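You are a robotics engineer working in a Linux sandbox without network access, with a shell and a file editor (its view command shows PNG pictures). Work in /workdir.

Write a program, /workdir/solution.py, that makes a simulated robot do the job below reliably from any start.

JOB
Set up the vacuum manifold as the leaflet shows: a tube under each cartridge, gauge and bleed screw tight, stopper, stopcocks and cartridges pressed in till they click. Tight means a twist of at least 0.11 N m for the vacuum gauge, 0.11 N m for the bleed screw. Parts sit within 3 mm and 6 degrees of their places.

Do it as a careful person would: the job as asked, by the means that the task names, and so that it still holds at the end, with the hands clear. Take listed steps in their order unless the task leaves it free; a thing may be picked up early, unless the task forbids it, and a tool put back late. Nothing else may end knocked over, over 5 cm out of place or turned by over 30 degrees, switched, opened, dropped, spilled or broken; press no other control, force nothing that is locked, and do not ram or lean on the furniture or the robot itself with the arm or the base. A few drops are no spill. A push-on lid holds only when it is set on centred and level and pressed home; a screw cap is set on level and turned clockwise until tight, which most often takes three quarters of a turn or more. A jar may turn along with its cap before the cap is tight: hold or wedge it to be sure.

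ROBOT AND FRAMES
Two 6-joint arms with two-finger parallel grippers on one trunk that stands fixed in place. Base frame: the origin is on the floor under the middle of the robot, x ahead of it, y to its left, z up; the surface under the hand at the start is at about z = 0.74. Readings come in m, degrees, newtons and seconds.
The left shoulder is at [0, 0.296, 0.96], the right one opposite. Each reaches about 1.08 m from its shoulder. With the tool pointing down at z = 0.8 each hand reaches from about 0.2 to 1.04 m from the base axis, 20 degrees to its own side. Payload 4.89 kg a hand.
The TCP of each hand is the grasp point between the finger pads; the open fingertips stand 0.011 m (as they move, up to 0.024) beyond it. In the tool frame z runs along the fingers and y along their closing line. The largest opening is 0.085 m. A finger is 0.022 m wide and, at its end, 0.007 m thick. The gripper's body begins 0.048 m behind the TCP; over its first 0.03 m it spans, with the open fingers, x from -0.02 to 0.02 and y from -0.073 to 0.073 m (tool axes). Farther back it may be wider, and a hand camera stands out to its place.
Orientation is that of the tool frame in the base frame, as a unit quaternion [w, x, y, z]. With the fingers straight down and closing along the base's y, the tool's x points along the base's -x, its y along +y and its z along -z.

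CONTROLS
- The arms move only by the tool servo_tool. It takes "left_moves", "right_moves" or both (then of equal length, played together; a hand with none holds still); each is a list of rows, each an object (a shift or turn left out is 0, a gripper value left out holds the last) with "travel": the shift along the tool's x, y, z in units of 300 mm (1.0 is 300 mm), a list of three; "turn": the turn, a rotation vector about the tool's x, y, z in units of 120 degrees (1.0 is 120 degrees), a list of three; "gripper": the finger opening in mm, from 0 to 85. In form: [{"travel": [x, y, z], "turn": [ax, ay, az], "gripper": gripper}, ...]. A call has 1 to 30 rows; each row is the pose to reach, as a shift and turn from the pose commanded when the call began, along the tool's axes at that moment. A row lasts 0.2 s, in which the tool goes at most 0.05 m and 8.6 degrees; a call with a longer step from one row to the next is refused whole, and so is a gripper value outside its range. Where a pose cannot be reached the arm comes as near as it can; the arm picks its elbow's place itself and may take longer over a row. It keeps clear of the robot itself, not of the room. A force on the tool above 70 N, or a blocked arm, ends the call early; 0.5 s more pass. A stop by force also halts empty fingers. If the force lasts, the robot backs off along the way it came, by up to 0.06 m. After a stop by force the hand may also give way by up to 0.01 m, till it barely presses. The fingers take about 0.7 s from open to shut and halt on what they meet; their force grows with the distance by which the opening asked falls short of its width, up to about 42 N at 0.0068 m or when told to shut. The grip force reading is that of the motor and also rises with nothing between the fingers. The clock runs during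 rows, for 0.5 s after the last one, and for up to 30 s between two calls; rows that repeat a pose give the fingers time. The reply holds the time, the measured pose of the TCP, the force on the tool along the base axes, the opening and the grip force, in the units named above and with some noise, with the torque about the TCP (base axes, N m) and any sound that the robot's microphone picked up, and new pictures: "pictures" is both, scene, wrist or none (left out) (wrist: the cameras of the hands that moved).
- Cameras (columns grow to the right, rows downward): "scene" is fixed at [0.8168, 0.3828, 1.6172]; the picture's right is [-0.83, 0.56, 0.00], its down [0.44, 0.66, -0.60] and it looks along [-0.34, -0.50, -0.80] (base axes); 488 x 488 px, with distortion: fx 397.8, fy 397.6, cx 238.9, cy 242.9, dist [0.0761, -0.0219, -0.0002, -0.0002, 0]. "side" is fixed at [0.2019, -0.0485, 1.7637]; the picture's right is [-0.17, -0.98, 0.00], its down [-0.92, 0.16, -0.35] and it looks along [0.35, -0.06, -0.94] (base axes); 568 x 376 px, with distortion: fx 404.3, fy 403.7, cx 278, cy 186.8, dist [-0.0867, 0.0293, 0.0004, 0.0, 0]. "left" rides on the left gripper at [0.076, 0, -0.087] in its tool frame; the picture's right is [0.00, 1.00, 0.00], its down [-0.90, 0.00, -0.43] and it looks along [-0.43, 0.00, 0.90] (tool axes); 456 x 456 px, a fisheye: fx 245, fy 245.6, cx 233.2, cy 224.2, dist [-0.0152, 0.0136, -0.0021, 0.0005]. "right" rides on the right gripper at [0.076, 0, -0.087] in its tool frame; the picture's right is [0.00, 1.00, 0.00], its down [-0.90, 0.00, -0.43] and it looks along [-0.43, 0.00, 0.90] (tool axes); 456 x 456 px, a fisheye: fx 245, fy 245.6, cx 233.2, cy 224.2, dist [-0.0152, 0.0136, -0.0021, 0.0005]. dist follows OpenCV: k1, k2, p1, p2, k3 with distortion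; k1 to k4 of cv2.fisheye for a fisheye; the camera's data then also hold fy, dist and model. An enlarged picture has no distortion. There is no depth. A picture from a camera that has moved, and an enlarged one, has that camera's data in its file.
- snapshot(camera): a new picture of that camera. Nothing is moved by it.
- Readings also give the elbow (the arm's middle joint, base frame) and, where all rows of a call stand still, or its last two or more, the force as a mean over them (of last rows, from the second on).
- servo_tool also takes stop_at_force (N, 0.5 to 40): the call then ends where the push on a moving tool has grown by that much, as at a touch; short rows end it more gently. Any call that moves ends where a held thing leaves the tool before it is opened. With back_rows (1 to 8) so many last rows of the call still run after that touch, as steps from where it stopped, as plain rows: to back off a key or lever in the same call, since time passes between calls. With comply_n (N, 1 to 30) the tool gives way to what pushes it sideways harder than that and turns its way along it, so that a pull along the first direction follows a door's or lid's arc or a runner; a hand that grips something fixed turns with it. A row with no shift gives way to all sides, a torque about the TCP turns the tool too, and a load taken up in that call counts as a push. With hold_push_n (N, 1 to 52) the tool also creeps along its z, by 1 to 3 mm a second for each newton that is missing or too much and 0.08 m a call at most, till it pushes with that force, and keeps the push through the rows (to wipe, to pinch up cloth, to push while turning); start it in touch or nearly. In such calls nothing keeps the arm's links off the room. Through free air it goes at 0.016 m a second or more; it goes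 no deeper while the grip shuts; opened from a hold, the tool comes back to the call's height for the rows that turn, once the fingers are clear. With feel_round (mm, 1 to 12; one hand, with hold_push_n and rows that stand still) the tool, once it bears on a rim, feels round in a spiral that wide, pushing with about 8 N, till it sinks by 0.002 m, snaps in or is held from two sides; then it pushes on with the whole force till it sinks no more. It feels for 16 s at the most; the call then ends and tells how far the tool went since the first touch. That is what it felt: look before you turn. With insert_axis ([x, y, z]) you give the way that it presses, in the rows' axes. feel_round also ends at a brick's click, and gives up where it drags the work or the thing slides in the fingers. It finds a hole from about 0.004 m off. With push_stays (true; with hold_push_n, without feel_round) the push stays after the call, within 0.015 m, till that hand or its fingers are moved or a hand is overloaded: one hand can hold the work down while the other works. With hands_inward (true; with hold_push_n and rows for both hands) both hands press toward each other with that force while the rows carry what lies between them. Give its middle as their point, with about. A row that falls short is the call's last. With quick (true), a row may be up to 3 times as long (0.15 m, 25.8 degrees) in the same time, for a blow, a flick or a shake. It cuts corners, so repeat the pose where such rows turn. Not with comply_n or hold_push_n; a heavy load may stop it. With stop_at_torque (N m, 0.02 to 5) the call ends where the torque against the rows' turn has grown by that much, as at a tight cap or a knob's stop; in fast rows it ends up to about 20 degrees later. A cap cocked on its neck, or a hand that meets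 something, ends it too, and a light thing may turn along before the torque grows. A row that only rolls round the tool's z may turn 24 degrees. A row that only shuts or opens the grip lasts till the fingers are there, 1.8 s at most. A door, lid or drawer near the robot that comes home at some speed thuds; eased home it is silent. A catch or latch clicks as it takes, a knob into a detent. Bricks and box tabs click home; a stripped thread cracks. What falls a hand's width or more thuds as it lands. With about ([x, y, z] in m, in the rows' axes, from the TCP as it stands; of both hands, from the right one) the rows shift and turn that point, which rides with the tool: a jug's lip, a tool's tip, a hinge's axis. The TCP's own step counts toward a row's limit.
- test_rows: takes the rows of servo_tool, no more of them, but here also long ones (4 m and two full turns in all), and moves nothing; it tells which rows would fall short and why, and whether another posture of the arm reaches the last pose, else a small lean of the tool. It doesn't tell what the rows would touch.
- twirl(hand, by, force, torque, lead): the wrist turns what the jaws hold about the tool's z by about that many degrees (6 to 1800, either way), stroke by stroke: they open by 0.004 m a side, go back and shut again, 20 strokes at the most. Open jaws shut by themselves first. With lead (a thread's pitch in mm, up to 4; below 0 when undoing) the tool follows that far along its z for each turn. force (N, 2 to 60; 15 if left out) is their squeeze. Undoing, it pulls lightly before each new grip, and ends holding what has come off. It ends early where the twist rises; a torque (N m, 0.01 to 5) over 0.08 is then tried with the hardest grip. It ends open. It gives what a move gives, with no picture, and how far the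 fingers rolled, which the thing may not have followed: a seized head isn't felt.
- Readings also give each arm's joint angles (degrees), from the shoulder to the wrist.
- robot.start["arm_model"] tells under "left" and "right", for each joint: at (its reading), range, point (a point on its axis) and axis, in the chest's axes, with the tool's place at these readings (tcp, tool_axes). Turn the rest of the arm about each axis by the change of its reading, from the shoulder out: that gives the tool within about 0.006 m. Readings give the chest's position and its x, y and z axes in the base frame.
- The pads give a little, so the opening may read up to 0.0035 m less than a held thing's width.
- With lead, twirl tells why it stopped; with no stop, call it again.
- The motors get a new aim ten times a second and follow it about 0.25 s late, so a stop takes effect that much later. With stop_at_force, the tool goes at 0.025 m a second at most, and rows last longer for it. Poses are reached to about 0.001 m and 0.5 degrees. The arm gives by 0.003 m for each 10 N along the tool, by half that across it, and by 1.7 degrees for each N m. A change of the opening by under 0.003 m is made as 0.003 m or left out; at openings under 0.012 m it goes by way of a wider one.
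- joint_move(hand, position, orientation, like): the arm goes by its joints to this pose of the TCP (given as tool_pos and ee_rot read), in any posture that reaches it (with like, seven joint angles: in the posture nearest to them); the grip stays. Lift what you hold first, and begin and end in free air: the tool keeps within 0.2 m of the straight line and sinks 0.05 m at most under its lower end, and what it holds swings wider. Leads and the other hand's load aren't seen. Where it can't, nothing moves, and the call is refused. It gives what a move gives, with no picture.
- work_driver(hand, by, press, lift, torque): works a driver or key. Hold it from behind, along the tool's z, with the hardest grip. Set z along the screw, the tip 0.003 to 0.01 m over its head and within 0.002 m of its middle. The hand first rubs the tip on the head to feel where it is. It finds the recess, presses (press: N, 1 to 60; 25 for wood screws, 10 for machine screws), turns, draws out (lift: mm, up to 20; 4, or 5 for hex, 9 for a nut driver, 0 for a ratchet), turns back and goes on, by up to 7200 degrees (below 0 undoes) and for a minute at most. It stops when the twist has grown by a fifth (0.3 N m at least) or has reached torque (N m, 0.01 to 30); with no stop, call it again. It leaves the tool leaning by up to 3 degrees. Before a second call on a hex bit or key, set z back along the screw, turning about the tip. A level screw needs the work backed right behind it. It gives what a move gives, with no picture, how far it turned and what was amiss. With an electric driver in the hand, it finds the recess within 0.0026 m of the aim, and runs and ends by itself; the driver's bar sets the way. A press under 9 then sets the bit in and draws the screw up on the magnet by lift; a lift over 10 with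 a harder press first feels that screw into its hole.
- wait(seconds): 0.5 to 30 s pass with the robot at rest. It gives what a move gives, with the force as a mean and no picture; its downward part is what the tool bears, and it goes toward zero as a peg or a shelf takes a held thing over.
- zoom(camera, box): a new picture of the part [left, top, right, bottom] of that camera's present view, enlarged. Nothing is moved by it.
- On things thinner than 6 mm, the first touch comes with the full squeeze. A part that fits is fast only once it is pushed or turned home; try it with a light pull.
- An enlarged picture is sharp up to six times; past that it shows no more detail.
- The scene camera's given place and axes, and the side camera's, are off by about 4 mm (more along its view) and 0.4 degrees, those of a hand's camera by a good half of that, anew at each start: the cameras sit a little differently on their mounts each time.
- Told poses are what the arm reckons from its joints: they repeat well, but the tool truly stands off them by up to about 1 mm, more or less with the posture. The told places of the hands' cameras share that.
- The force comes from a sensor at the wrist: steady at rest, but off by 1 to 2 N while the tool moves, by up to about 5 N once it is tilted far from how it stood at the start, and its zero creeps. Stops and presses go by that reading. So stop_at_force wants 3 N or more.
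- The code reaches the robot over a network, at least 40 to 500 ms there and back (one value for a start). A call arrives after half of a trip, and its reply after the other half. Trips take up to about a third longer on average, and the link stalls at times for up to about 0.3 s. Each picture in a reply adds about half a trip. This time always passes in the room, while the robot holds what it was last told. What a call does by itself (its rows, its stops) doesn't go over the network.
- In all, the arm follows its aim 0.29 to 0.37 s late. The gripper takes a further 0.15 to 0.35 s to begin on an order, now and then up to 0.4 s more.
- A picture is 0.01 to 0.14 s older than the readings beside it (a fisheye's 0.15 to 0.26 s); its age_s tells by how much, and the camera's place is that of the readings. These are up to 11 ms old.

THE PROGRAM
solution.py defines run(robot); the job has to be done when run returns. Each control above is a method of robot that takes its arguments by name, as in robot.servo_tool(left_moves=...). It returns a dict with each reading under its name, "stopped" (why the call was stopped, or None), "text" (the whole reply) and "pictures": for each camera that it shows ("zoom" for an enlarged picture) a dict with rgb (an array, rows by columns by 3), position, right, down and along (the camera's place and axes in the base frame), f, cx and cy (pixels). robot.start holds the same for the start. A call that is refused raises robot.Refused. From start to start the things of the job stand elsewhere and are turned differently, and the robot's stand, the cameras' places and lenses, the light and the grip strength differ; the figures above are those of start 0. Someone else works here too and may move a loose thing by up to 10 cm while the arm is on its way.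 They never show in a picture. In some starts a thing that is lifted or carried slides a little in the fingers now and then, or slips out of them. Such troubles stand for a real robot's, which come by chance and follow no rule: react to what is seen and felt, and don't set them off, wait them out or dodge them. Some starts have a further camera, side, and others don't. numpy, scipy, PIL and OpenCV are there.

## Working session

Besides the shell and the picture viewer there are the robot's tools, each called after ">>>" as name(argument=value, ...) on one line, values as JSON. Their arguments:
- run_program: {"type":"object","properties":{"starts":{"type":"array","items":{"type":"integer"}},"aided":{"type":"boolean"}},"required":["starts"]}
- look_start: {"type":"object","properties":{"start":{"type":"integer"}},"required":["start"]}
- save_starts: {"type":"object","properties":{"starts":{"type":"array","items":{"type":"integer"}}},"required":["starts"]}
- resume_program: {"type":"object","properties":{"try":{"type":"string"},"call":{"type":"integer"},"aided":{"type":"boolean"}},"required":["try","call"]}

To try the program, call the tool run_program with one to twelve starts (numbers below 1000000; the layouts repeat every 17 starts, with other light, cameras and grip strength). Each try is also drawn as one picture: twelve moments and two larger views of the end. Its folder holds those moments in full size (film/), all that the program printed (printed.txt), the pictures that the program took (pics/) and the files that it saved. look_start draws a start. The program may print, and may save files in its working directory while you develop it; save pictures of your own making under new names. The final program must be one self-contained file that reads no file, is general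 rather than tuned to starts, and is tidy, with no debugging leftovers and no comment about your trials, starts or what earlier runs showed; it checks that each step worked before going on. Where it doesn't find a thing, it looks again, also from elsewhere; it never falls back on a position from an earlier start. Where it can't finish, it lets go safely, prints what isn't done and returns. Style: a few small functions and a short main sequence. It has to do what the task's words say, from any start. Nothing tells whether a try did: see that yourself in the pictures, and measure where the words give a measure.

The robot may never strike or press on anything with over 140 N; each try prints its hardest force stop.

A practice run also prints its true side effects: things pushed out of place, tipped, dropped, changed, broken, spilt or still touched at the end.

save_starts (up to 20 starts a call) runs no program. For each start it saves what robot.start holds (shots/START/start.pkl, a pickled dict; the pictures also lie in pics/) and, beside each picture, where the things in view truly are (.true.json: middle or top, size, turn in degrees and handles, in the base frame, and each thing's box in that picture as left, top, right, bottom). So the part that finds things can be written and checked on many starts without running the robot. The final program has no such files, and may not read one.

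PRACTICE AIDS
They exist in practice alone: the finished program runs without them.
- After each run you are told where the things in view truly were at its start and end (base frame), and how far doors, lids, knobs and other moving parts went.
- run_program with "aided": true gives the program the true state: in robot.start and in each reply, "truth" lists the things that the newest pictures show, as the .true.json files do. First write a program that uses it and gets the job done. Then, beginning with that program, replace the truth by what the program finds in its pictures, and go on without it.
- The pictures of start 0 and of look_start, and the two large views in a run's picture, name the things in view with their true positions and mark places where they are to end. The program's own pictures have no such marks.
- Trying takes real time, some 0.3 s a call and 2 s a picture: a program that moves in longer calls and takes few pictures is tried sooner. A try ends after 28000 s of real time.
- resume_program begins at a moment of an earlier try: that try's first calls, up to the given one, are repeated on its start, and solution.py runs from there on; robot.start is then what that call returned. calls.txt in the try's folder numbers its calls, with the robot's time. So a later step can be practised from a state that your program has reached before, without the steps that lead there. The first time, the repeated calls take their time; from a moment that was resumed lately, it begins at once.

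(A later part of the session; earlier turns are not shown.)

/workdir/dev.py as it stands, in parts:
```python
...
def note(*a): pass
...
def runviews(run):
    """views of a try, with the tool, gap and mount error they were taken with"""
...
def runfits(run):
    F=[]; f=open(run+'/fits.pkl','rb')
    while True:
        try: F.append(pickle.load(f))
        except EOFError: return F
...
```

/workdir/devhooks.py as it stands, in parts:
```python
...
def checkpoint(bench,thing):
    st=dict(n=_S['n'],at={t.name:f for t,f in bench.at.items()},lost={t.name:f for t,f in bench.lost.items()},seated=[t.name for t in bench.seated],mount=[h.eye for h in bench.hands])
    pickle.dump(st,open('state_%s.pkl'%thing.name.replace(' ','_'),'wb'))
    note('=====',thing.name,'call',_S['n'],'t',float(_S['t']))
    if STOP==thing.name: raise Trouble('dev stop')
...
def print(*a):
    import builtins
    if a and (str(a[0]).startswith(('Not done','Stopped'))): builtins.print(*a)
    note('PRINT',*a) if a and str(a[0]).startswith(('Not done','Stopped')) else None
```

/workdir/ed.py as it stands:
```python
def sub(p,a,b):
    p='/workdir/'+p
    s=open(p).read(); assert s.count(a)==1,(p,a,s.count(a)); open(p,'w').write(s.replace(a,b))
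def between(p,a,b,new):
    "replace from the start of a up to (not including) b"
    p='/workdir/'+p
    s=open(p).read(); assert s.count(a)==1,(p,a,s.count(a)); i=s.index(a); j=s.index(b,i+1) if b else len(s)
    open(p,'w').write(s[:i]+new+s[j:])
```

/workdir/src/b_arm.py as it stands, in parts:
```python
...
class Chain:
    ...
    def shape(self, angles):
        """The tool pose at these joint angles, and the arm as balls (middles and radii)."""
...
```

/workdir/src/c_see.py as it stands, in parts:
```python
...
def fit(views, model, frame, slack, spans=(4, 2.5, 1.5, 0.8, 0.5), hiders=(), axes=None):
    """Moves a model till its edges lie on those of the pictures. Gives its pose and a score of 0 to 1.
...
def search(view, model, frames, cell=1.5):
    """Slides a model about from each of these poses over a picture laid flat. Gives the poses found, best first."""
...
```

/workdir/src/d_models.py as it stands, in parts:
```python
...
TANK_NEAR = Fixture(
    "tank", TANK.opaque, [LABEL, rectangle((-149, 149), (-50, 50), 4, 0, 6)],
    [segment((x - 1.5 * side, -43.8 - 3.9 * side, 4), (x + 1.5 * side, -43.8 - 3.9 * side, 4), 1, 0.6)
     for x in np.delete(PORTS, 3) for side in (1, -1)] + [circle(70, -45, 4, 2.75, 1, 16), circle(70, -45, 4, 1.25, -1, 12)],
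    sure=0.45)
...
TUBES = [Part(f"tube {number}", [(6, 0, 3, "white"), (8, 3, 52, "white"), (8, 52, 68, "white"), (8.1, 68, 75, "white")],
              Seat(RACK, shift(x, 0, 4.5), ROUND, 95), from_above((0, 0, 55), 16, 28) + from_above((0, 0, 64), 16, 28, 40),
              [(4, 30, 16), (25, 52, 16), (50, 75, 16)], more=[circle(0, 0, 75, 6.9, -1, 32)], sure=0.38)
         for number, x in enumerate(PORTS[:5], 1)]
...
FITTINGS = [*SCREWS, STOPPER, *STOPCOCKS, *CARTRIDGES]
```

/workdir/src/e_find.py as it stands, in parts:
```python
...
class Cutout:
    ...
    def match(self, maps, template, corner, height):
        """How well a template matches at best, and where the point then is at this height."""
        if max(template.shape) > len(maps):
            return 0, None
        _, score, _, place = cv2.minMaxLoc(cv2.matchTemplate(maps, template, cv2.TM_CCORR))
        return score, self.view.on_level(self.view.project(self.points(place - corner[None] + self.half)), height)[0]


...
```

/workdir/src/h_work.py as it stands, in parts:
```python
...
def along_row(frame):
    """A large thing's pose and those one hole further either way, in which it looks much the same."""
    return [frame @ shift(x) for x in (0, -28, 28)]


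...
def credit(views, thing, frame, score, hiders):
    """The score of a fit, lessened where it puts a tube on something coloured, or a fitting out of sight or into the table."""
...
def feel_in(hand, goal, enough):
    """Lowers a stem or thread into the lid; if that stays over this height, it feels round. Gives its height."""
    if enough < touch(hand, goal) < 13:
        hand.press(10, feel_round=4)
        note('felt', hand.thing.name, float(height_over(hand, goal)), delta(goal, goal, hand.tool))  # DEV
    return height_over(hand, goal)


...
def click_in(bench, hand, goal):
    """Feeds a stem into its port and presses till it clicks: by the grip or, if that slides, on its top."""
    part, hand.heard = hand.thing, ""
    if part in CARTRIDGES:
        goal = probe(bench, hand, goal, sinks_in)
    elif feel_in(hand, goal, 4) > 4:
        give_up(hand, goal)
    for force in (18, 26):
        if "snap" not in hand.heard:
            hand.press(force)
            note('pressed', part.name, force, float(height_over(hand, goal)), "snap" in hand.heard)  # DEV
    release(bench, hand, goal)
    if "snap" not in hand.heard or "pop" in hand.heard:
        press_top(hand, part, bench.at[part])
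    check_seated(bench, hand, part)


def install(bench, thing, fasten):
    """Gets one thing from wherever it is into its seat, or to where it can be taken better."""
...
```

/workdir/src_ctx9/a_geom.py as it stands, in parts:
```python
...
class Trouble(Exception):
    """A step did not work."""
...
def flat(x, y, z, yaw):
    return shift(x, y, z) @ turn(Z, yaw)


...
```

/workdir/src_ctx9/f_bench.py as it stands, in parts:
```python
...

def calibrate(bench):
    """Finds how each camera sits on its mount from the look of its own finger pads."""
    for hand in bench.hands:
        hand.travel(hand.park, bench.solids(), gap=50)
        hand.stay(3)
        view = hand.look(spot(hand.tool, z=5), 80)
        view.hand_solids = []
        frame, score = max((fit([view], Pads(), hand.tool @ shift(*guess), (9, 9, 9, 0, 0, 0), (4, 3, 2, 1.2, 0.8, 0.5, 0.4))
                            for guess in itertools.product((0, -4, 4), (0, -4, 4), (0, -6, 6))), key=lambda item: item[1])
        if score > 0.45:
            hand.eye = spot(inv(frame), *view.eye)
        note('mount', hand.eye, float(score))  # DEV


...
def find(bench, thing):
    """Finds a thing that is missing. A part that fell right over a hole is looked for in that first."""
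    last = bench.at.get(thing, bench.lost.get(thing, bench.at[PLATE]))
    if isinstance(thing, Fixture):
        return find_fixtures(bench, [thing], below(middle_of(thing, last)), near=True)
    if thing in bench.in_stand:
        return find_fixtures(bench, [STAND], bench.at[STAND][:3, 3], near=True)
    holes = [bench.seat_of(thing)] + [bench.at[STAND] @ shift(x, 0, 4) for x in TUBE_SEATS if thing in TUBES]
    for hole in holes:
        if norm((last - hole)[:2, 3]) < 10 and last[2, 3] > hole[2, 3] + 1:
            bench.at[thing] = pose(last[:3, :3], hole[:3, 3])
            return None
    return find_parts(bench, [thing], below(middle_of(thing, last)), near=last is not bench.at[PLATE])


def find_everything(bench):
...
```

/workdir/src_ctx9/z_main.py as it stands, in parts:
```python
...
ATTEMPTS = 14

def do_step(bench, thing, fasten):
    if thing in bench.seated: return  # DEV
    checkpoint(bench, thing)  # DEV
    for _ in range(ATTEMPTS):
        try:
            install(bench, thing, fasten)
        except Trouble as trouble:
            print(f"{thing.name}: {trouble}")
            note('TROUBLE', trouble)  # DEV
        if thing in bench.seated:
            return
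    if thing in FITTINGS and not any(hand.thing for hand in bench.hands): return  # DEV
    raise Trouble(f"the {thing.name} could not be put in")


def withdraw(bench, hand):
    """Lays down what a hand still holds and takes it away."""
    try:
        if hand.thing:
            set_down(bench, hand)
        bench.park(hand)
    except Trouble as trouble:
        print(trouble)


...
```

```bash
cd /workdir && T=1 ./lg 032_start68 "===== lid" 32 170 | tail -17; for r in runs/03[012]*; do grep -h "hold_push_n=20" $r/log.txt | sed 's/.*-> //' | cut -c1-75 | head -1; done | head -40;  grep -l "passed its limit" runs/02[6-9]*/log.txt runs/03*/log.txt; grep -h "passed its limit" runs/02[6-9]*/log.txt runs/03*/log.txt | cut -c1-60
```

```text
186 370.0s l n3 -> (614.3 -14.9 886.1 -92.4 179.9) gap 26.0 F[-0.1 -0.1 -3.1] T[ 0. -0.01 0.02] 
187 372.8s l n14 saf=5 -> (615.3 -15.6 874.3 -92.1 179.8) gap 26.0 F[ 2.3 0.3 -1.8] T[-0.13 -0.09 0.21] STOP 11 force |
## touch lid 0.98
188 374.0s l n8 hold_push_n=20 insert_axis=[-0.002827892540083478, 5.199802407508517e-05, 0.9999960001519945] -> (616.1 -15.0 871.1 -91.6 179.7) gap 26.0 F[ 1. 0.1 -1.5] 
189 375.5s l n2 -> (616.1 -15.0 871.1 -91.6 179.7) gap 45.5 F[0.2 0.2 0.2] T[-0.02 0.01 0. ] stops so far: 1, the hardest at 70 N
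190 377.5s l n7 -> (615.8 -14.9 935.4 -91.6 179.7) gap 45.5 F[0.1 0. 0.2] T[-0.01 0.01 0. ] stops so far: 1, the hardest at 70 N
## seated lid 0.90 d[-1.1 1.1 -2.8 | -0.0 0.4 0.6]
## ===== gauge call 192 t 377.50
## plan gauge right seat w 40 less 0 room 30.27 (436.1 -277.0 781.8 -178.5 163.4)
193 382.1s l n17 -> (403.0 341.2 1200.4 179.7 179.7) gap 45.5 F[ 0.2 0.2 -0.1] T[-0.04 0.02 0.02] stops so far: 1, the hardest at 70 N
194 385.2s r n12 -> (441.4 -265.6 825.7 -178.5 163.2) gap 66.0 F[-0.3 0.2 -0.1] T[-0.01 -0.03 0.04] stops so far: 1, the hardest at 70 N
196 387.0s r n5 -> (440.1 -213.4 826.7 -178.5 163.2) gap 66.0 F[-0.1 0.2 -0.1] T[-0.02 0.01 0.03] stops so far: 1, the hardest at 70 N
## measure gauge 0.60 4 (434.7 -280.0 740.1 0.0 0.1) was (431.1 -288.6 739.2 46.6 16.6)
## plan gauge right seat w 40 less 0 room 26.31 (434.6 -279.9 784.5 -180.0 179.9)
198 389.5s r n5 -> (434.7 -279.7 830.1 -180.0 179.4) gap 66.0 F[ 0.3 0.6 -0.4] T[-0.09 0.06 -0.03] stops so far: 1, the hardest at 70 N
200 391.2s r n5 -> (435.1 -230.5 844.3 180.0 179.6) gap 66.0 F[0. 0.3 0. ] T[-0.06 -0.02 -0.01] stops so far: 1, the hardest at 70 N
## measure gauge 0.53 4 (434.7 -280.0 739.1 -0.0 0.1) was (434.7 -280.0 740.1 0.0 0.1)
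(610.5 -30.7 870.9 yaw -91.5 tilt 179.7) gap 26.0 F[ 1.1  2.  14.7] T[0.08 
(665.4 -39.2 870.7 yaw 89.8 tilt 179.6) gap 26.0 F[-4.4  2.8 17.5] T[0.02 0
(714.8 -40.0 870.4 yaw 90.2 tilt 179.8) gap 26.0 F[-3.6 -3.4 16. ] T[ 0.27 
(609.1 -38.3 873.0 yaw -91.1 tilt 179.5) gap 26.0 F[-1.8  5.9 17.2] T[0.   
(670.9 -83.3 871.8 yaw -91.8 tilt 179.2) gap 26.0 F[ 1.1  6.9 15.9] T[-0.29
(725.8 -20.4 870.1 yaw -89.0 tilt 179.8) gap 25.9 F[-0.6  3.4 17.9] T[0.22 
(818.7 -13.3 870.4 yaw 91.6 tilt 179.6) gap 26.0 F[-2.6  1.6 16.9] T[ 0.15 
(614.9 -38.6 870.2 yaw 90.2 tilt 179.9) gap 25.9 F[-0.7 -0.8 15.1] T[-0.13 
(616.2 -17.6 873.7 yaw -91.9 tilt 179.7) gap 26.0 F[-2.1  5.1 17.7] T[0.11 
(633.1 -21.4 871.5 yaw 90.0 tilt 179.8) gap 26.0 F[-4.5  2.8 17.7] T[ 0.11 
(665.2 -90.2 870.4 yaw -90.2 tilt 180.0) gap 26.0 F[ 0.1  3.7 17.9] T[0.17 
(712.5 -23.2 873.4 yaw -88.5 tilt 179.7) gap 26.0 F[-1.2  4.5 16.3] T[-0.14
(715.2 -36.7 872.7 yaw 90.2 tilt 179.8) gap 25.9 F[-1.9 -7.4 17.1] T[ 0.3  
(704.9 -46.0 872.6 yaw -88.7 tilt 179.5) gap 26.0 F[ 1.5  4.5 15.8] T[0.29 
(715.3 -40.6 870.2 yaw 89.9 tilt 179.7) gap 26.0 F[-5.   2.3 17. ] T[0.08 0
(594.7 -10.5 871.3 yaw -93.1 tilt 179.5) gap 26.0 F[-1.5  1.  17. ] T[0.1  
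(715.3 -41.3 879.1 yaw -90.6 tilt 179.4) gap 25.9 F[-3.   4.7 17.7] T[0.08 
(607.8 -38.4 872.6 yaw -91.7 tilt 179.9) gap 26.0 F[-2.5  6.  17. ] T[0.17 
(817.9 -13.5 870.9 yaw 91.8 tilt 179.6) gap 25.9 F[-2.6  1.1 16.2] T[-0.03 
(708.0 -33.0 872.0 yaw -88.2 tilt 179.9) gap 25.9 F[-2.7  5.7 16. ] T[-0.18
(610.5 -30.2 872.9 yaw -91.5 tilt 179.4) gap 25.8 F[-0.5  5.3 16.5] T[-0.02
(664.5 -41.0 870.2 yaw 89.8 tilt 179.7) gap 26.0 F[-4.2  3.5 15.6] T[-0.11 
(704.8 -46.1 870.9 yaw -88.6 tilt 179.7) gap 26.1 F[-4.1  3.1 17.2] T[0.13 
(725.5 -23.0 872.2 yaw -89.0 tilt 179.7) gap 26.0 F[-0.4  4.4 15.9] T[0.09 
(632.9 -20.3 871.1 yaw 90.0 tilt 180.0) gap 26.0 F[-4.1  2.2 16.4] T[0.04 0
(712.0 -23.1 873.0 yaw -88.5 tilt 179.8) gap 26.0 F[-2.6  4.2 17.1] T[0.23 
(715.2 -39.9 870.8 yaw -90.3 tilt 179.6) gap 26.0 F[-0.6  4.  16.4] T[0.21 
(607.5 10.3 873.5 yaw -91.5 tilt 179.8) gap 26.1 F[ 0.6  5.9 15.3] T[-0.06 
(670.9 -82.7 870.8 yaw -91.5 tilt 179.7) gap 25.8 F[-3.2  2.4 17.2] T[0.16 
(615.4 -39.7 871.1 yaw 90.2 tilt 179.8) gap 26.1 F[-3.8  1.8 17. ] T[ 0.36 
(616.1 -15.0 871.1 yaw -91.6 tilt 179.7) gap 26.0 F[ 1.   0.1 -1.5] T[0.04 
runs/028_start20/log.txt
runs/030_start36/log.txt
runs/032_start68/log.txt
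1293 3449.4s r servo moves=10 -> (710.2 -33.4 924.6 yaw -100
614 1885.5s r servo moves=16 stop_at_force=7 -> (662.0 -454.
188 374.0s l servo moves=8 hold_push_n=20 insert_axis=[-0.00
```

```bash
cd /workdir && ls runs/032_start46/film | tail -4; cat > ends.py <<'E'
"end views of a batch, cropped round the manifold: python3 ends.py 032"
import sys,glob,cv2,numpy as np
ims=[]
for run in sorted(glob.glob(f'runs/{sys.argv[1]}_*')):
    f=sorted(glob.glob(run+'/film/*'))
    im=cv2.imread([p for p in f if p.endswith('.png')][-1]); h,w=im.shape[:2]
    c=cv2.resize(im[int(h*.28):int(h*.84),int(w*.08):int(w*.64)],(400,400),interpolation=cv2.INTER_CUBIC)
    cv2.putText(c,run[9:],(4,18),0,.6,(0,255,255),2); ims.append(c)
ims+=[np.zeros_like(ims[0])]*(-len(ims)%4)
cv2.imwrite('v/a.png',np.vstack([np.hstack(ims[i:i+4]) for i in range(0,len(ims),4)]))
E
python3 ends.py 032
```

```text
08_1104s.png
09_1295s.png
10_1518s.png
11_1700s.png
```

View /workdir/v/a.png

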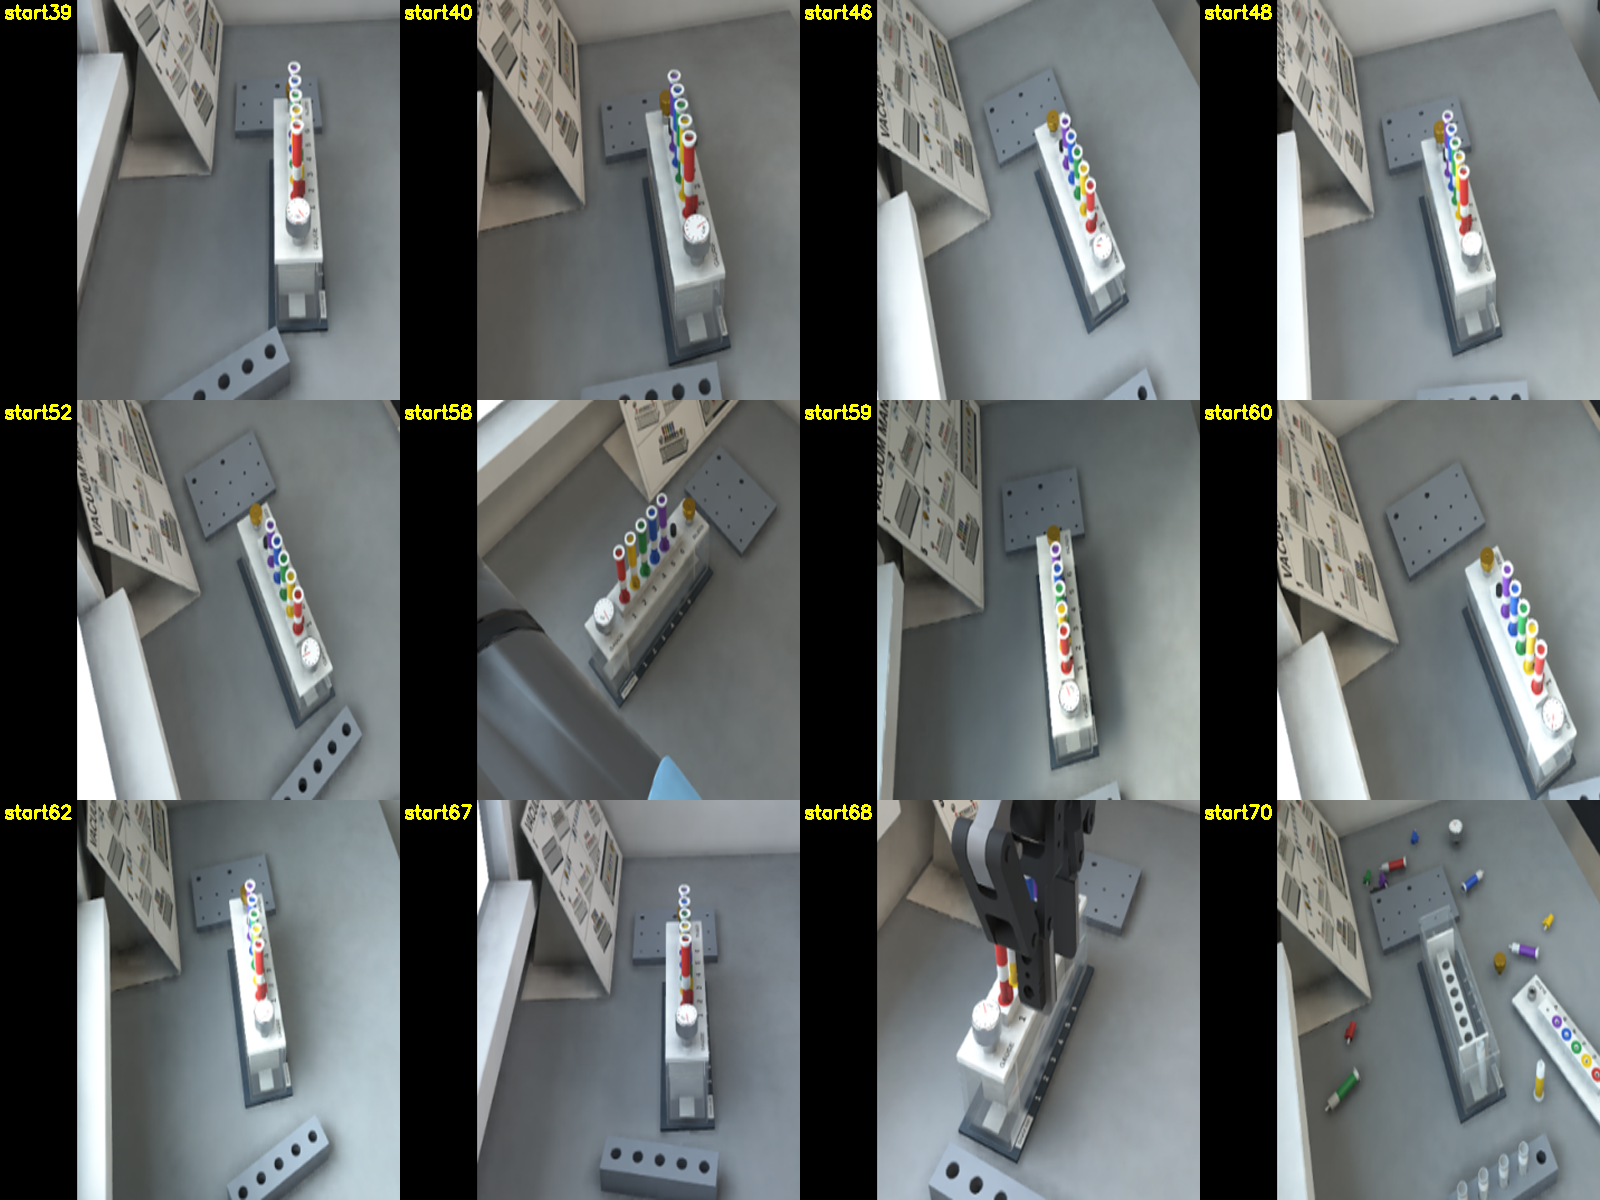

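```bash
cd /workdir && grep -h -o "TROUBLE the [a-z 0-9]* is not where it was" runs/02[5-9]*/log.txt runs/03*/log.txt | sed 's/red \|yellow \|green \|blue \|purple //; s/tube ./tube/' | sort | uniq -c; grep -l "tube . is not where" runs/0[123]*/log.txt; grep -h "TROUBLE" runs/03[012]*/log.txt | sed 's/red \|yellow \|green \|blue \|purple //; s/tube ./tube/' | sort | uniq -c | sort -rn; grep "seated red stopcock" runs/032_start68/log.txt
```

```text
     13 TROUBLE the bleed screw is not where it was
     12 TROUBLE the cartridge is not where it was
      6 TROUBLE the gauge is not where it was
      6 TROUBLE the lid is not where it was
      1 TROUBLE the rack is not where it was
     11 TROUBLE the stopcock is not where it was
     22 TROUBLE the stopper is not where it was
      2 TROUBLE the tank is not where it was
      4 TROUBLE the tube is not where it was
runs/010_start0/log.txt
runs/032_start70/log.txt
     11 ## TROUBLE the stopper is not where it was
     10 ## TROUBLE the right arm has no free way
      9 ## TROUBLE no grasp reaches the stopper
      8 ## TROUBLE the stopcock slipped from the fingers
      7 ## TROUBLE the rack caught on its way in
      6 ## TROUBLE the stopcock caught on its way in
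      6 ## TROUBLE the left arm has no free way
      5 ## TROUBLE no grasp reaches the stopcock
      4 ## TROUBLE the tube slipped from the fingers
      4 ## TROUBLE the tube is not where it was
      4 ## TROUBLE the tube caught on its way in
      4 ## TROUBLE the stopcock is not where it was
      3 ## TROUBLE the stopcock does not sit right
      3 ## TROUBLE the right arm fell short
      3 ## TROUBLE the gauge is not where it was
      3 ## TROUBLE the fingers did not close on the tube
      3 ## TROUBLE the cartridge slipped from the fingers
      3 ## TROUBLE the bleed screw is not where it was
      2 ## TROUBLE the stopper has swung in the fingers
      2 ## TROUBLE the lid slipped from the fingers
      2 ## TROUBLE the gauge slipped from the fingers
      2 ## TROUBLE the cartridge is not where it was
      1 ## TROUBLE the tank is not where it was
      1 ## TROUBLE the stopper slipped from the fingers
      1 ## TROUBLE the stopper does not sit right
      1 ## TROUBLE the stopper did not click
      1 ## TROUBLE the right arm was stopped on its way
      1 ## TROUBLE the fingers did not close on the stopper
      1 ## TROUBLE the fingers did not close on the stopcock
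      1 ## TROUBLE the fingers did not close on the gauge
      1 ## TROUBLE the fingers did not close on the cartridge
      1 ## TROUBLE the fingers did not close on the bleed screw
      1 ## TROUBLE the cartridge did not click
## seated red stopcock 0.75 d[0.2 -0.2 0.2 | 0.1 -0.1 -2.4]
```

```bash
cd /workdir && N=1 ./lg 032_start40 "===== purple stopcock" 34 170; N=1 ./lg 032_start48 "===== yellow stopcock" 34 170
```

```text
## ===== purple stopcock call 446 t 1188.50
## plan purple stopcock left pass w 4.30 less 0 room 6.72 (562.7 -90.4 767.5 -61.2 168.0)
## measure purple stopcock 0.67 4 (568.9 -91.8 745.3 30.4 89.9) was (568.3 -91.3 746.8 28.9 90.2)
## plan purple stopcock left pass w 4.30 less 0 room 6.58 (563.3 -91.0 766.0 -59.6 168.0)
## offered purple stopcock 0.77 0.77 d[-0.8 -2.6 0.5 | -1.2 0.8 0.3] gap 4.40
## carrier lid 0.83 (664.6 -40.4 830.8 -90.0 0.0) d[0.1 0.4 1.0 | -0.0 -0.0 -0.0] rivals 0.68 0.63
## held purple stopcock 0.39 0.56 d[-0.5 -0.0 3.6 | -0.5 0.6 -0.7] gap 19.90
## touch purple stopcock 12.24
## felt purple stopcock 4.64 d[1.7 0.8 -4.6 | 0.8 -0.1 0.1]
## TROUBLE the purple stopcock caught on its way in
## carrier lid 0.87 (664.3 -40.1 830.8 -90.1 0.0) d[-0.4 -0.3 0.0 | -0.0 -0.0 -0.0] rivals 0.70 0.65
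## held purple stopcock 0.65 0.65 d[0.2 -0.0 -0.1 | 0.0 0.1 0.0] gap 19.90
## touch purple stopcock 11.91
## felt purple stopcock 4.51 d[1.5 0.2 -4.5 | 0.1 0.3 -0.0]
## TROUBLE the purple stopcock caught on its way in
## carrier lid 0.87 (664.4 -40.0 830.8 -90.1 0.0) d[-0.1 0.0 -0.0 | -0.0 -0.0 -0.0] rivals 0.69 0.64
## held purple stopcock 0.61 0.61 d[0.1 0.0 -0.2 | 0.0 0.1 0.5] gap 19.90
## touch purple stopcock 11.84
## felt purple stopcock 4.34 d[1.6 0.2 -4.3 | -0.1 -0.1 -0.0]
## TROUBLE the purple stopcock caught on its way in
## carrier lid 0.86 (664.5 -39.7 831.0 -90.1 0.0) d[-0.3 0.2 0.2 | -0.0 -0.0 -0.0] rivals 0.69 0.64
## held purple stopcock 0.61 0.61 d[-0.1 -0.0 0.5 | 0.0 0.1 -0.2] gap 19.90
## touch purple stopcock 12.34
## felt purple stopcock 3.54 d[2.6 0.4 -3.5 | 0.4 -0.3 -0.0]
## seated purple stopcock 0.71 d[0.3 0.3 0.1 | 0.1 0.1 1.0]
## ===== red cartridge call 503 t 1292.30
## plan red cartridge right pass w 15.50 less 0 room 20.59 (543.5 -384.7 764.7 -117.7 177.7)
## measure red cartridge 0.60 4 (533.3 -401.7 747.3 62.5 87.7) was (534.5 -401.8 746.7 62.8 87.7)
## plan red cartridge right seat w 15.50 less 0 room 2.24 (561.3 -349.1 767.6 -118.0 137.3)
## measure red cartridge 0.67 4 (533.3 -401.4 747.3 61.7 87.1) was (533.3 -401.7 747.3 62.5 87.7)
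## plan red cartridge right seat w 15.50 less 0 room 2.55 (561.2 -348.9 768.2 -118.0 137.9)
## carrier lid 0.82 (664.4 -40.3 830.5 -90.0 0.0) d[0.6 -0.2 -0.5 | -0.0 -0.0 0.1] rivals 0.73 0.73
## held red cartridge 0.52 0.52 d[-0.3 0.1 0.2 | 0.1 0.1 -0.0] gap 15.10
## touch red cartridge 6.34
## ===== yellow stopcock call 338 t 988.00
## plan yellow stopcock left shift w 35 less 0 room 4.21 (665.9 -222.4 764.6 -89.6 179.8)
## measure yellow stopcock 0.70 4 (684.5 -227.2 745.1 -89.6 89.8) was (683.4 -226.3 746.6 -89.7 89.8)
## plan yellow stopcock left shift w 35 less 0 room 3.17 (667.0 -223.4 763.1 -89.6 179.8)
## plan yellow stopcock right pass w 4.30 less 0 room 70.00 (504.6 -23.9 765.1 -179.6 180.0)
## measure yellow stopcock 0.70 4 (500.9 -22.9 746.2 -89.6 90.0) was (501.1 -23.9 746.5 -89.6 90.0)
## plan yellow stopcock right pass w 4.30 less 0 room 70.00 (504.4 -22.9 764.8 -179.6 180.0)
## offered yellow stopcock 0.55 0.60 d[-0.3 -1.2 -3.5 | 1.0 0.4 -0.5] gap 4.40
## carrier lid 0.90 (725.6 -22.3 829.5 -88.9 0.0) d[-0.5 -0.2 -0.2 | -0.0 -0.0 0.0] rivals 0.78 0.80
## held yellow stopcock 0.36 0.57 d[0.5 -0.0 5.4 | -1.0 0.2 -0.6] gap 20.00
## touch yellow stopcock 10.94
## felt yellow stopcock 4.34 d[1.5 0.3 -4.3 | 0.1 -0.1 -0.1]
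## TROUBLE the yellow stopcock caught on its way in
## carrier lid 0.90 (726.1 -22.0 829.5 -88.8 0.0) d[-0.2 0.5 -0.0 | -0.0 -0.0 0.0] rivals 0.78 0.81
## held yellow stopcock 0.64 0.64 d[-0.1 0.0 0.1 | 0.0 0.0 0.8] gap 20.00
## touch yellow stopcock 11.81
## felt yellow stopcock 4.31 d[1.6 0.3 -4.3 | 0.2 -0.2 0.1]
## TROUBLE the yellow stopcock caught on its way in
## carrier lid 0.90 (726.4 -22.0 829.6 -88.7 0.0) d[0.0 0.3 0.2 | -0.0 -0.0 0.1] rivals 0.78 0.80
## held yellow stopcock 0.65 0.65 d[0.1 -0.0 0.1 | 0.0 0.1 -0.2] gap 20.00
## touch yellow stopcock 11.10
## felt yellow stopcock 4.10 d[3.9 1.1 -4.0 | 0.3 -0.8 -0.2]
## TROUBLE the yellow stopcock caught on its way in
## carrier lid 0.90 (726.4 -23.2 829.6 -88.6 0.0) d[1.1 -0.1 -0.0 | 0.0 -0.0 0.1] rivals 0.77 0.80
## held yellow stopcock 0.62 0.62 d[-0.2 -0.0 -0.1 | -0.0 -0.0 -1.4] gap 20.00
## touch yellow stopcock 11.51
## felt yellow stopcock 3.81 d[2.0 0.4 -3.8 | 0.4 0.3 0.0]
## pressed yellow stopcock 18 2.51 True
## seated yellow stopcock 0.71 d[0.4 -0.2 0.3 | 0.2 -0.0 2.0]
## ===== green stopcock call 410 t 1137.30
## plan green stopcock right pass w 4.30 less 0 room 24.54 (670.2 -431.0 767.2 177.5 168.0)
## measure green stopcock 0.66 4 (673.6 -433.4 745.5 87.8 90.0) was (673.5 -435.6 746.5 87.5 90.0)
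## plan green stopcock right pass w 4.30 less 0 room 23.41 (670.2 -428.8 766.2 177.8 168.0)
## offered green stopcock 0.40 0.61 d[0.7 2.8 -1.0 | 0.2 -0.4 1.1] gap 4.40
```

```bash
cd /workdir && cat > t_tmp.py <<'E'
import glob,re,numpy as np
R=[]
for p in sorted(glob.glob('runs/03[012]*/log.txt')):
    cur=None; first=True
    for l in open(p):
        if not l.startswith('##'): continue
        if l.startswith('## plan'): first=True; off=None
        if l.startswith('## offered'): off=True
        m=re.match(r'## held (\w+ stopcock|stopper|\w+ cartridge) (\S+) (\S+) d\[(\S+) (\S+) (\S+) \| (\S+)',l)
        if m:
            cur=dict(run=p[5:16],kind=m[1].split()[-1],dz=float(m[6]),sw=float(m[7]),s=float(m[3]),touch=None,felt=None,lat=None,pr=None,off=off) if first else None; first=False
            if cur: R.append(cur)
        elif cur:
            w=l.split()
            if w[1]=='touch' and cur['touch'] is None: cur['touch']=float(w[-1])
            if w[1]=='felt': m=re.search(r'(\S+) d\[(\S+) (\S+)',l); cur['felt']=float(m[1]); cur['lat']=(float(m[2]),float(m[3]))
            if w[1]=='pressed' and w[2]!='top' and w[-1]=='True': cur['pr']=float(w[-2])
for kind in ('stopcock','stopper','cartridge'):
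    r=[x for x in R if x['kind']==kind]; ok=[x for x in r if x['pr'] is not None]
    dz=np.array([x['dz'] for x in ok]); pr=np.array([x['pr'] for x in ok])
    print(kind,len(r),len(ok),'sd dz %.2f pr mean %.2f sd %.2f slope %.2f'%(dz.std(),pr.mean(),pr.std(),np.polyfit(dz,pr,1)[0]))
    print('  touch',np.histogram([x['touch'] for x in r if x['touch'] is not None],np.arange(-5,15))[0])
    if kind!='cartridge':
      for x in r:
        if abs(x['dz'])>2: print('  ',*[f'{k}={v}' for k,v in x.items() if k!='kind'])
E
python3 t_tmp.py
```

```text
stopcock 155 150 sd dz 0.66 pr mean 0.31 sd 0.69 slope 0.40
  touch [ 0  0  0  0  1 13 59 28  0  0  0 13 11 15 10  4  0  1  0]
   run=030_start23 dz=2.1 sw=0.0 s=0.79 touch=1.81 felt=None lat=None pr=0.41 off=True
   run=030_start23 dz=2.8 sw=0.0 s=0.72 touch=10.38 felt=3.58 lat=(1.2, -0.4) pr=2.18 off=True
   run=032_start40 dz=3.6 sw=-0.5 s=0.56 touch=12.24 felt=4.64 lat=(1.7, 0.8) pr=None off=True
   run=032_start46 dz=3.2 sw=-1.2 s=0.59 touch=9.6 felt=3.6 lat=(1.3, 2.5) pr=2.6 off=True
   run=032_start48 dz=3.3 sw=-0.0 s=0.65 touch=10.19 felt=3.39 lat=(0.3, 0.4) pr=1.89 off=True
   run=032_start48 dz=5.4 sw=-1.0 s=0.57 touch=10.94 felt=4.34 lat=(1.5, 0.3) pr=None off=True
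stopper 31 28 sd dz 1.00 pr mean -2.67 sd 1.79 slope 1.04
  touch [ 0  0  0  1  8 12  5  0  1  1  0  1  0  0  0  0  0  0  0]
   run=030_start34 dz=-4.3 sw=-3.6 s=0.59 touch=4.6 felt=-2.9 lat=(-1.7, 0.1) pr=-6.9 off=True
   run=031_start42 dz=-13.9 sw=-9.9 s=0.47 touch=None felt=None lat=None pr=None off=True
   run=031_start43 dz=-4.2 sw=-3.9 s=0.59 touch=3.3 felt=None lat=None pr=None off=True
   run=031_start54 dz=-2.8 sw=-14.6 s=0.57 touch=None felt=None lat=None pr=None off=True
cartridge 156 155 sd dz 0.70 pr mean -0.06 sd 0.75 slope 0.66
  touch [ 0  0  0  0  0  0  0  0  0  5 31 54 38  6 17  2  3  0  0]
```

```bash
cd /workdir && python3 - <<'E'
from ed import *
sub('src/h_work.py','elif feel_in(hand, goal, 4) > 4:','elif feel_in(hand, goal, 4) > 5.5:')
sub('src/f_bench.py','''    if thing in bench.in_stand:
        return''','''    if thing in bench.in_stand and sum(other is thing for other, _, _ in bench.doubts) < 3:
        return''')
between('src/z_main.py','def do_step(','def withdraw(','''def get_bearings(bench):
    for _ in range(3):
        try:
            calibrate(bench)
            return find_everything(bench)
        except Trouble as trouble:
            print(f"first look: {trouble}")
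            note('TROUBLE', trouble)  # DEV
    raise Trouble("the kit was not found")


def do_step(bench, thing, fasten):
    if thing in bench.seated: return  # DEV
    checkpoint(bench, thing)  # DEV
    for _ in range(ATTEMPTS):
        try:
            install(bench, thing, fasten)
        except Trouble as trouble:
            print(f"{thing.name}: {trouble}")
            note('TROUBLE', trouble)  # DEV
        if thing in bench.seated:
            return
    if thing in FITTINGS and not any(hand.thing for hand in bench.hands): return  # DEV
    raise Trouble(f"the {thing.name} could not be put in")


''')
sub('src/z_main.py','''        calibrate(bench)
        find_everything(bench)
        for thing''','''        get_bearings(bench)
        for thing''')
E
cat devhooks.py; cat build.py
cat > t_tmp.py <<'E'
from dev import *
# the close tank model on a tank that had been moved, and the tube credit on true and false fits
V={v.n:v for v in runviews('runs/032_start60')}; F=[r for r in runfits('runs/032_start60') if r['thing']=='tank']
for r in F:
    views=[V[n] for n in r['views']]
    print(r['views'],max(fit(views,TANK_NEAR,r['frame']@flat(0,y,0,w),(9,9,.7,0,0,20),(6,4,2.5,1.5,.8,.5))[1] for y in (0,3,-3) for w in (0,1,-1)),[round(fit(views,TANK_NEAR,g,(9,9,.7,0,0,20),(6,4,2.5,1.5,.8,.5))[1],2) for g in along_row(r['frame'])[1:]])
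for run in ('runs/032_start70','runs/028_start18','runs/032_start46'):
    V={v.n:v for v in runviews(run)}
    print([round(float(credit([V[n] for n in r['views']],TUBES[0],r['frame'],1,[])),2) for r in runfits(run) if r['thing'].startswith('tube') and len(r['views'])==2])
E
python3 t_tmp.py
```

```text
import pickle, base64, time, traceback, re
np.set_printoptions(precision=2, suppress=True, linewidth=200)
STATE=None
_S={'t':0,'n':0,'pic':0}
def _log(s):
    with open('log.txt','a') as f: f.write(s+'\n')
def note(*a):
    _log('## '+' '.join(('%.2f'%x if isinstance(x,float) else str(x)) for x in a))
def brief(T):
    return '(%.1f %.1f %.1f yaw %.1f tilt %.1f)'%(*T[:3,3],yaw_of(T),np.degrees(np.arccos(np.clip(T[2,2],-1,1))))
def trace(hand,control,args,reply):
    _S['n']+=1; _S['t']=reply['time_s']
    a={k:(len(v) if k.endswith('_moves') else v) for k,v in args.items()}
    extra=[l for l in reply['text'].split('\n') if not re.match(r'(time_s|left_|right_|chest|left joints allow|right joints allow)',l) and l.strip()]
    _log('%d %.1fs %s %s %s -> %s gap %.1f F%s T%s %s %s'%(_S['n'],reply['time_s'],hand.name[0],control[:5],' '.join('%s=%s'%(k.replace('left_','').replace('right_',''),v) for k,v in a.items()),brief(hand.tool),hand.gap,hand.force.round(1),hand.torque.round(2),reply['stopped'] or '',' | '.join(extra)[:400]))
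def keep(view,picture):
    _S['n']+=1; _S['pic']+=1; view.number=_S['n']
    _log('%d zoom %s f=%.0f'%(_S['n'],view.hand.name[0],view.focal))
    with open('views.pkl','ab') as f: pickle.dump(dict(n=_S['n'],hand=view.hand.name,distance=view.distance,tool=view.hand.tool,gap=view.hand.gap,eye=view.hand.eye,told=view.told,other=(view.hand.other.tool,view.hand.other.gap)),f)
STOP=None
def delta(axes,a,b):
    "b against a in axes"
    d=inv(axes)@b@inv(a)@axes
    return 'd[%.1f %.1f %.1f | %.1f %.1f %.1f]'%(*d[:3,3],*Rotation.from_matrix(d[:3,:3]).as_rotvec(degrees=True))
def show(views,thing,frame):
    with open('fits.pkl','ab') as f: pickle.dump(dict(views=[v.number for v in views],thing=thing.name,frame=frame),f)
def _things(): return {t.name:t for t in [TANK,RACK,LID,PLATE,STAND,*TUBES,*FITTINGS]}
def checkpoint(bench,thing):
    st=dict(n=_S['n'],at={t.name:f for t,f in bench.at.items()},lost={t.name:f for t,f in bench.lost.items()},seated=[t.name for t in bench.seated],mount=[h.eye for h in bench.hands])
    pickle.dump(st,open('state_%s.pkl'%thing.name.replace(' ','_'),'wb'))
    note('=====',thing.name,'call',_S['n'],'t',float(_S['t']))
    if STOP==thing.name: raise Trouble('dev stop')
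def restore(bench):
    if not STATE: return False
    st=pickle.loads(base64.b64decode(STATE)); T=_things(); _S['n']=st['n']+3
    bench.at={T[n]:f for n,f in st['at'].items()}; bench.lost.update({T[n]:f for n,f in st.get('lost',{}).items()})
    bench.seated=[T[n] for n in st['seated']]; bench.in_stand=[t for t in TUBES if t not in bench.seated]
    for h,m in zip(bench.hands,st['mount']): h.eye=m
    bench.room=surroundings(bench.at[PLATE]); return True
_calibrate,_find_everything=calibrate,find_everything
def calibrate(bench):
    if not restore(bench): _calibrate(bench)
def find_everything(bench):
    if not STATE: _find_everything(bench)
def print(*a):
    import builtins
    if a and (str(a[0]).startswith(('Not done','Stopped'))): builtins.print(*a)
    note('PRINT',*a) if a and str(a[0]).startswith(('Not done','Stopped')) else None
"""python3 build.py [final | exp/file.py | -] [state.pkl] [stop=name]"""
import glob,sys,base64,re
args=[a for a in sys.argv[1:] if '=' not in a]; opts=dict(a.split('=') for a in sys.argv[1:] if '=' in a)
what=args[0] if args else '-'
files=sorted(glob.glob('/workdir/src/[a-z]_*.py'))
text='\n\n\n'.join(open(f).read().strip('\n') for f in files)+'\n'
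if what=='final':
    text=''.join(l for l in text.splitlines(True) if not l.rstrip().endswith('# DEV'))
else:
    text+='\n\n'+open('/workdir/devhooks.py').read()
    if len(args)>1: text+='\nSTATE=%r\n'%base64.b64encode(open(args[1],'rb').read())
    if 'stop' in opts: text+='\nSTOP=%r\n'%opts['stop'].replace('_',' ')
    if what!='-': text+='\n\n'+open(what).read()
    if len(args)>1:
        import pickle; s=pickle.load(open('/workdir/shots/0/start.pkl','rb'))
        text+='''
_run=run
def run(robot):
    pics={n:robot.snapshot(camera=n)['pictures'][n] for n in ('left','right')}
    robot.start={'arm_model':%r,**robot.wait(seconds=0.5),'pictures':pics}
    _run(robot)
'''%(s['arm_model'],)
compile(text,'solution.py','exec')
open('/workdir/solution.py','w').write(text)
print(len(text.splitlines()),'lines')
[45, 46] 0.2048652886315147 [np.float64(0.23), np.float64(0.17)]
[52, 53] 0.6476377562451501 [np.float64(0.41), np.float64(0.24)]
[182, 183] 0.7175506925125303 [np.float64(0.58), np.float64(0.33)]
[1.0, 1.0, 1.0, 1.0, 0.64, 0.65, 0.64, 0.64, 0.65, 0.65, 0.51, 0.85, 0.63, 0.46, 0.45, 0.85]
[1.0, 1.0, 1.0, 1.0, 1.0, 1.0, 1.0, 1.0, 1.0, 1.0]
[1.0, 1.0, 1.0, 1.0, 1.0, 1.0, 1.0, 1.0]
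```

```bash
cd /workdir && rm -rf src_ctx10 && cp -r src src_ctx10 && python3 build.py && python3 -c "import solution"
```

```text
1969 lines
```

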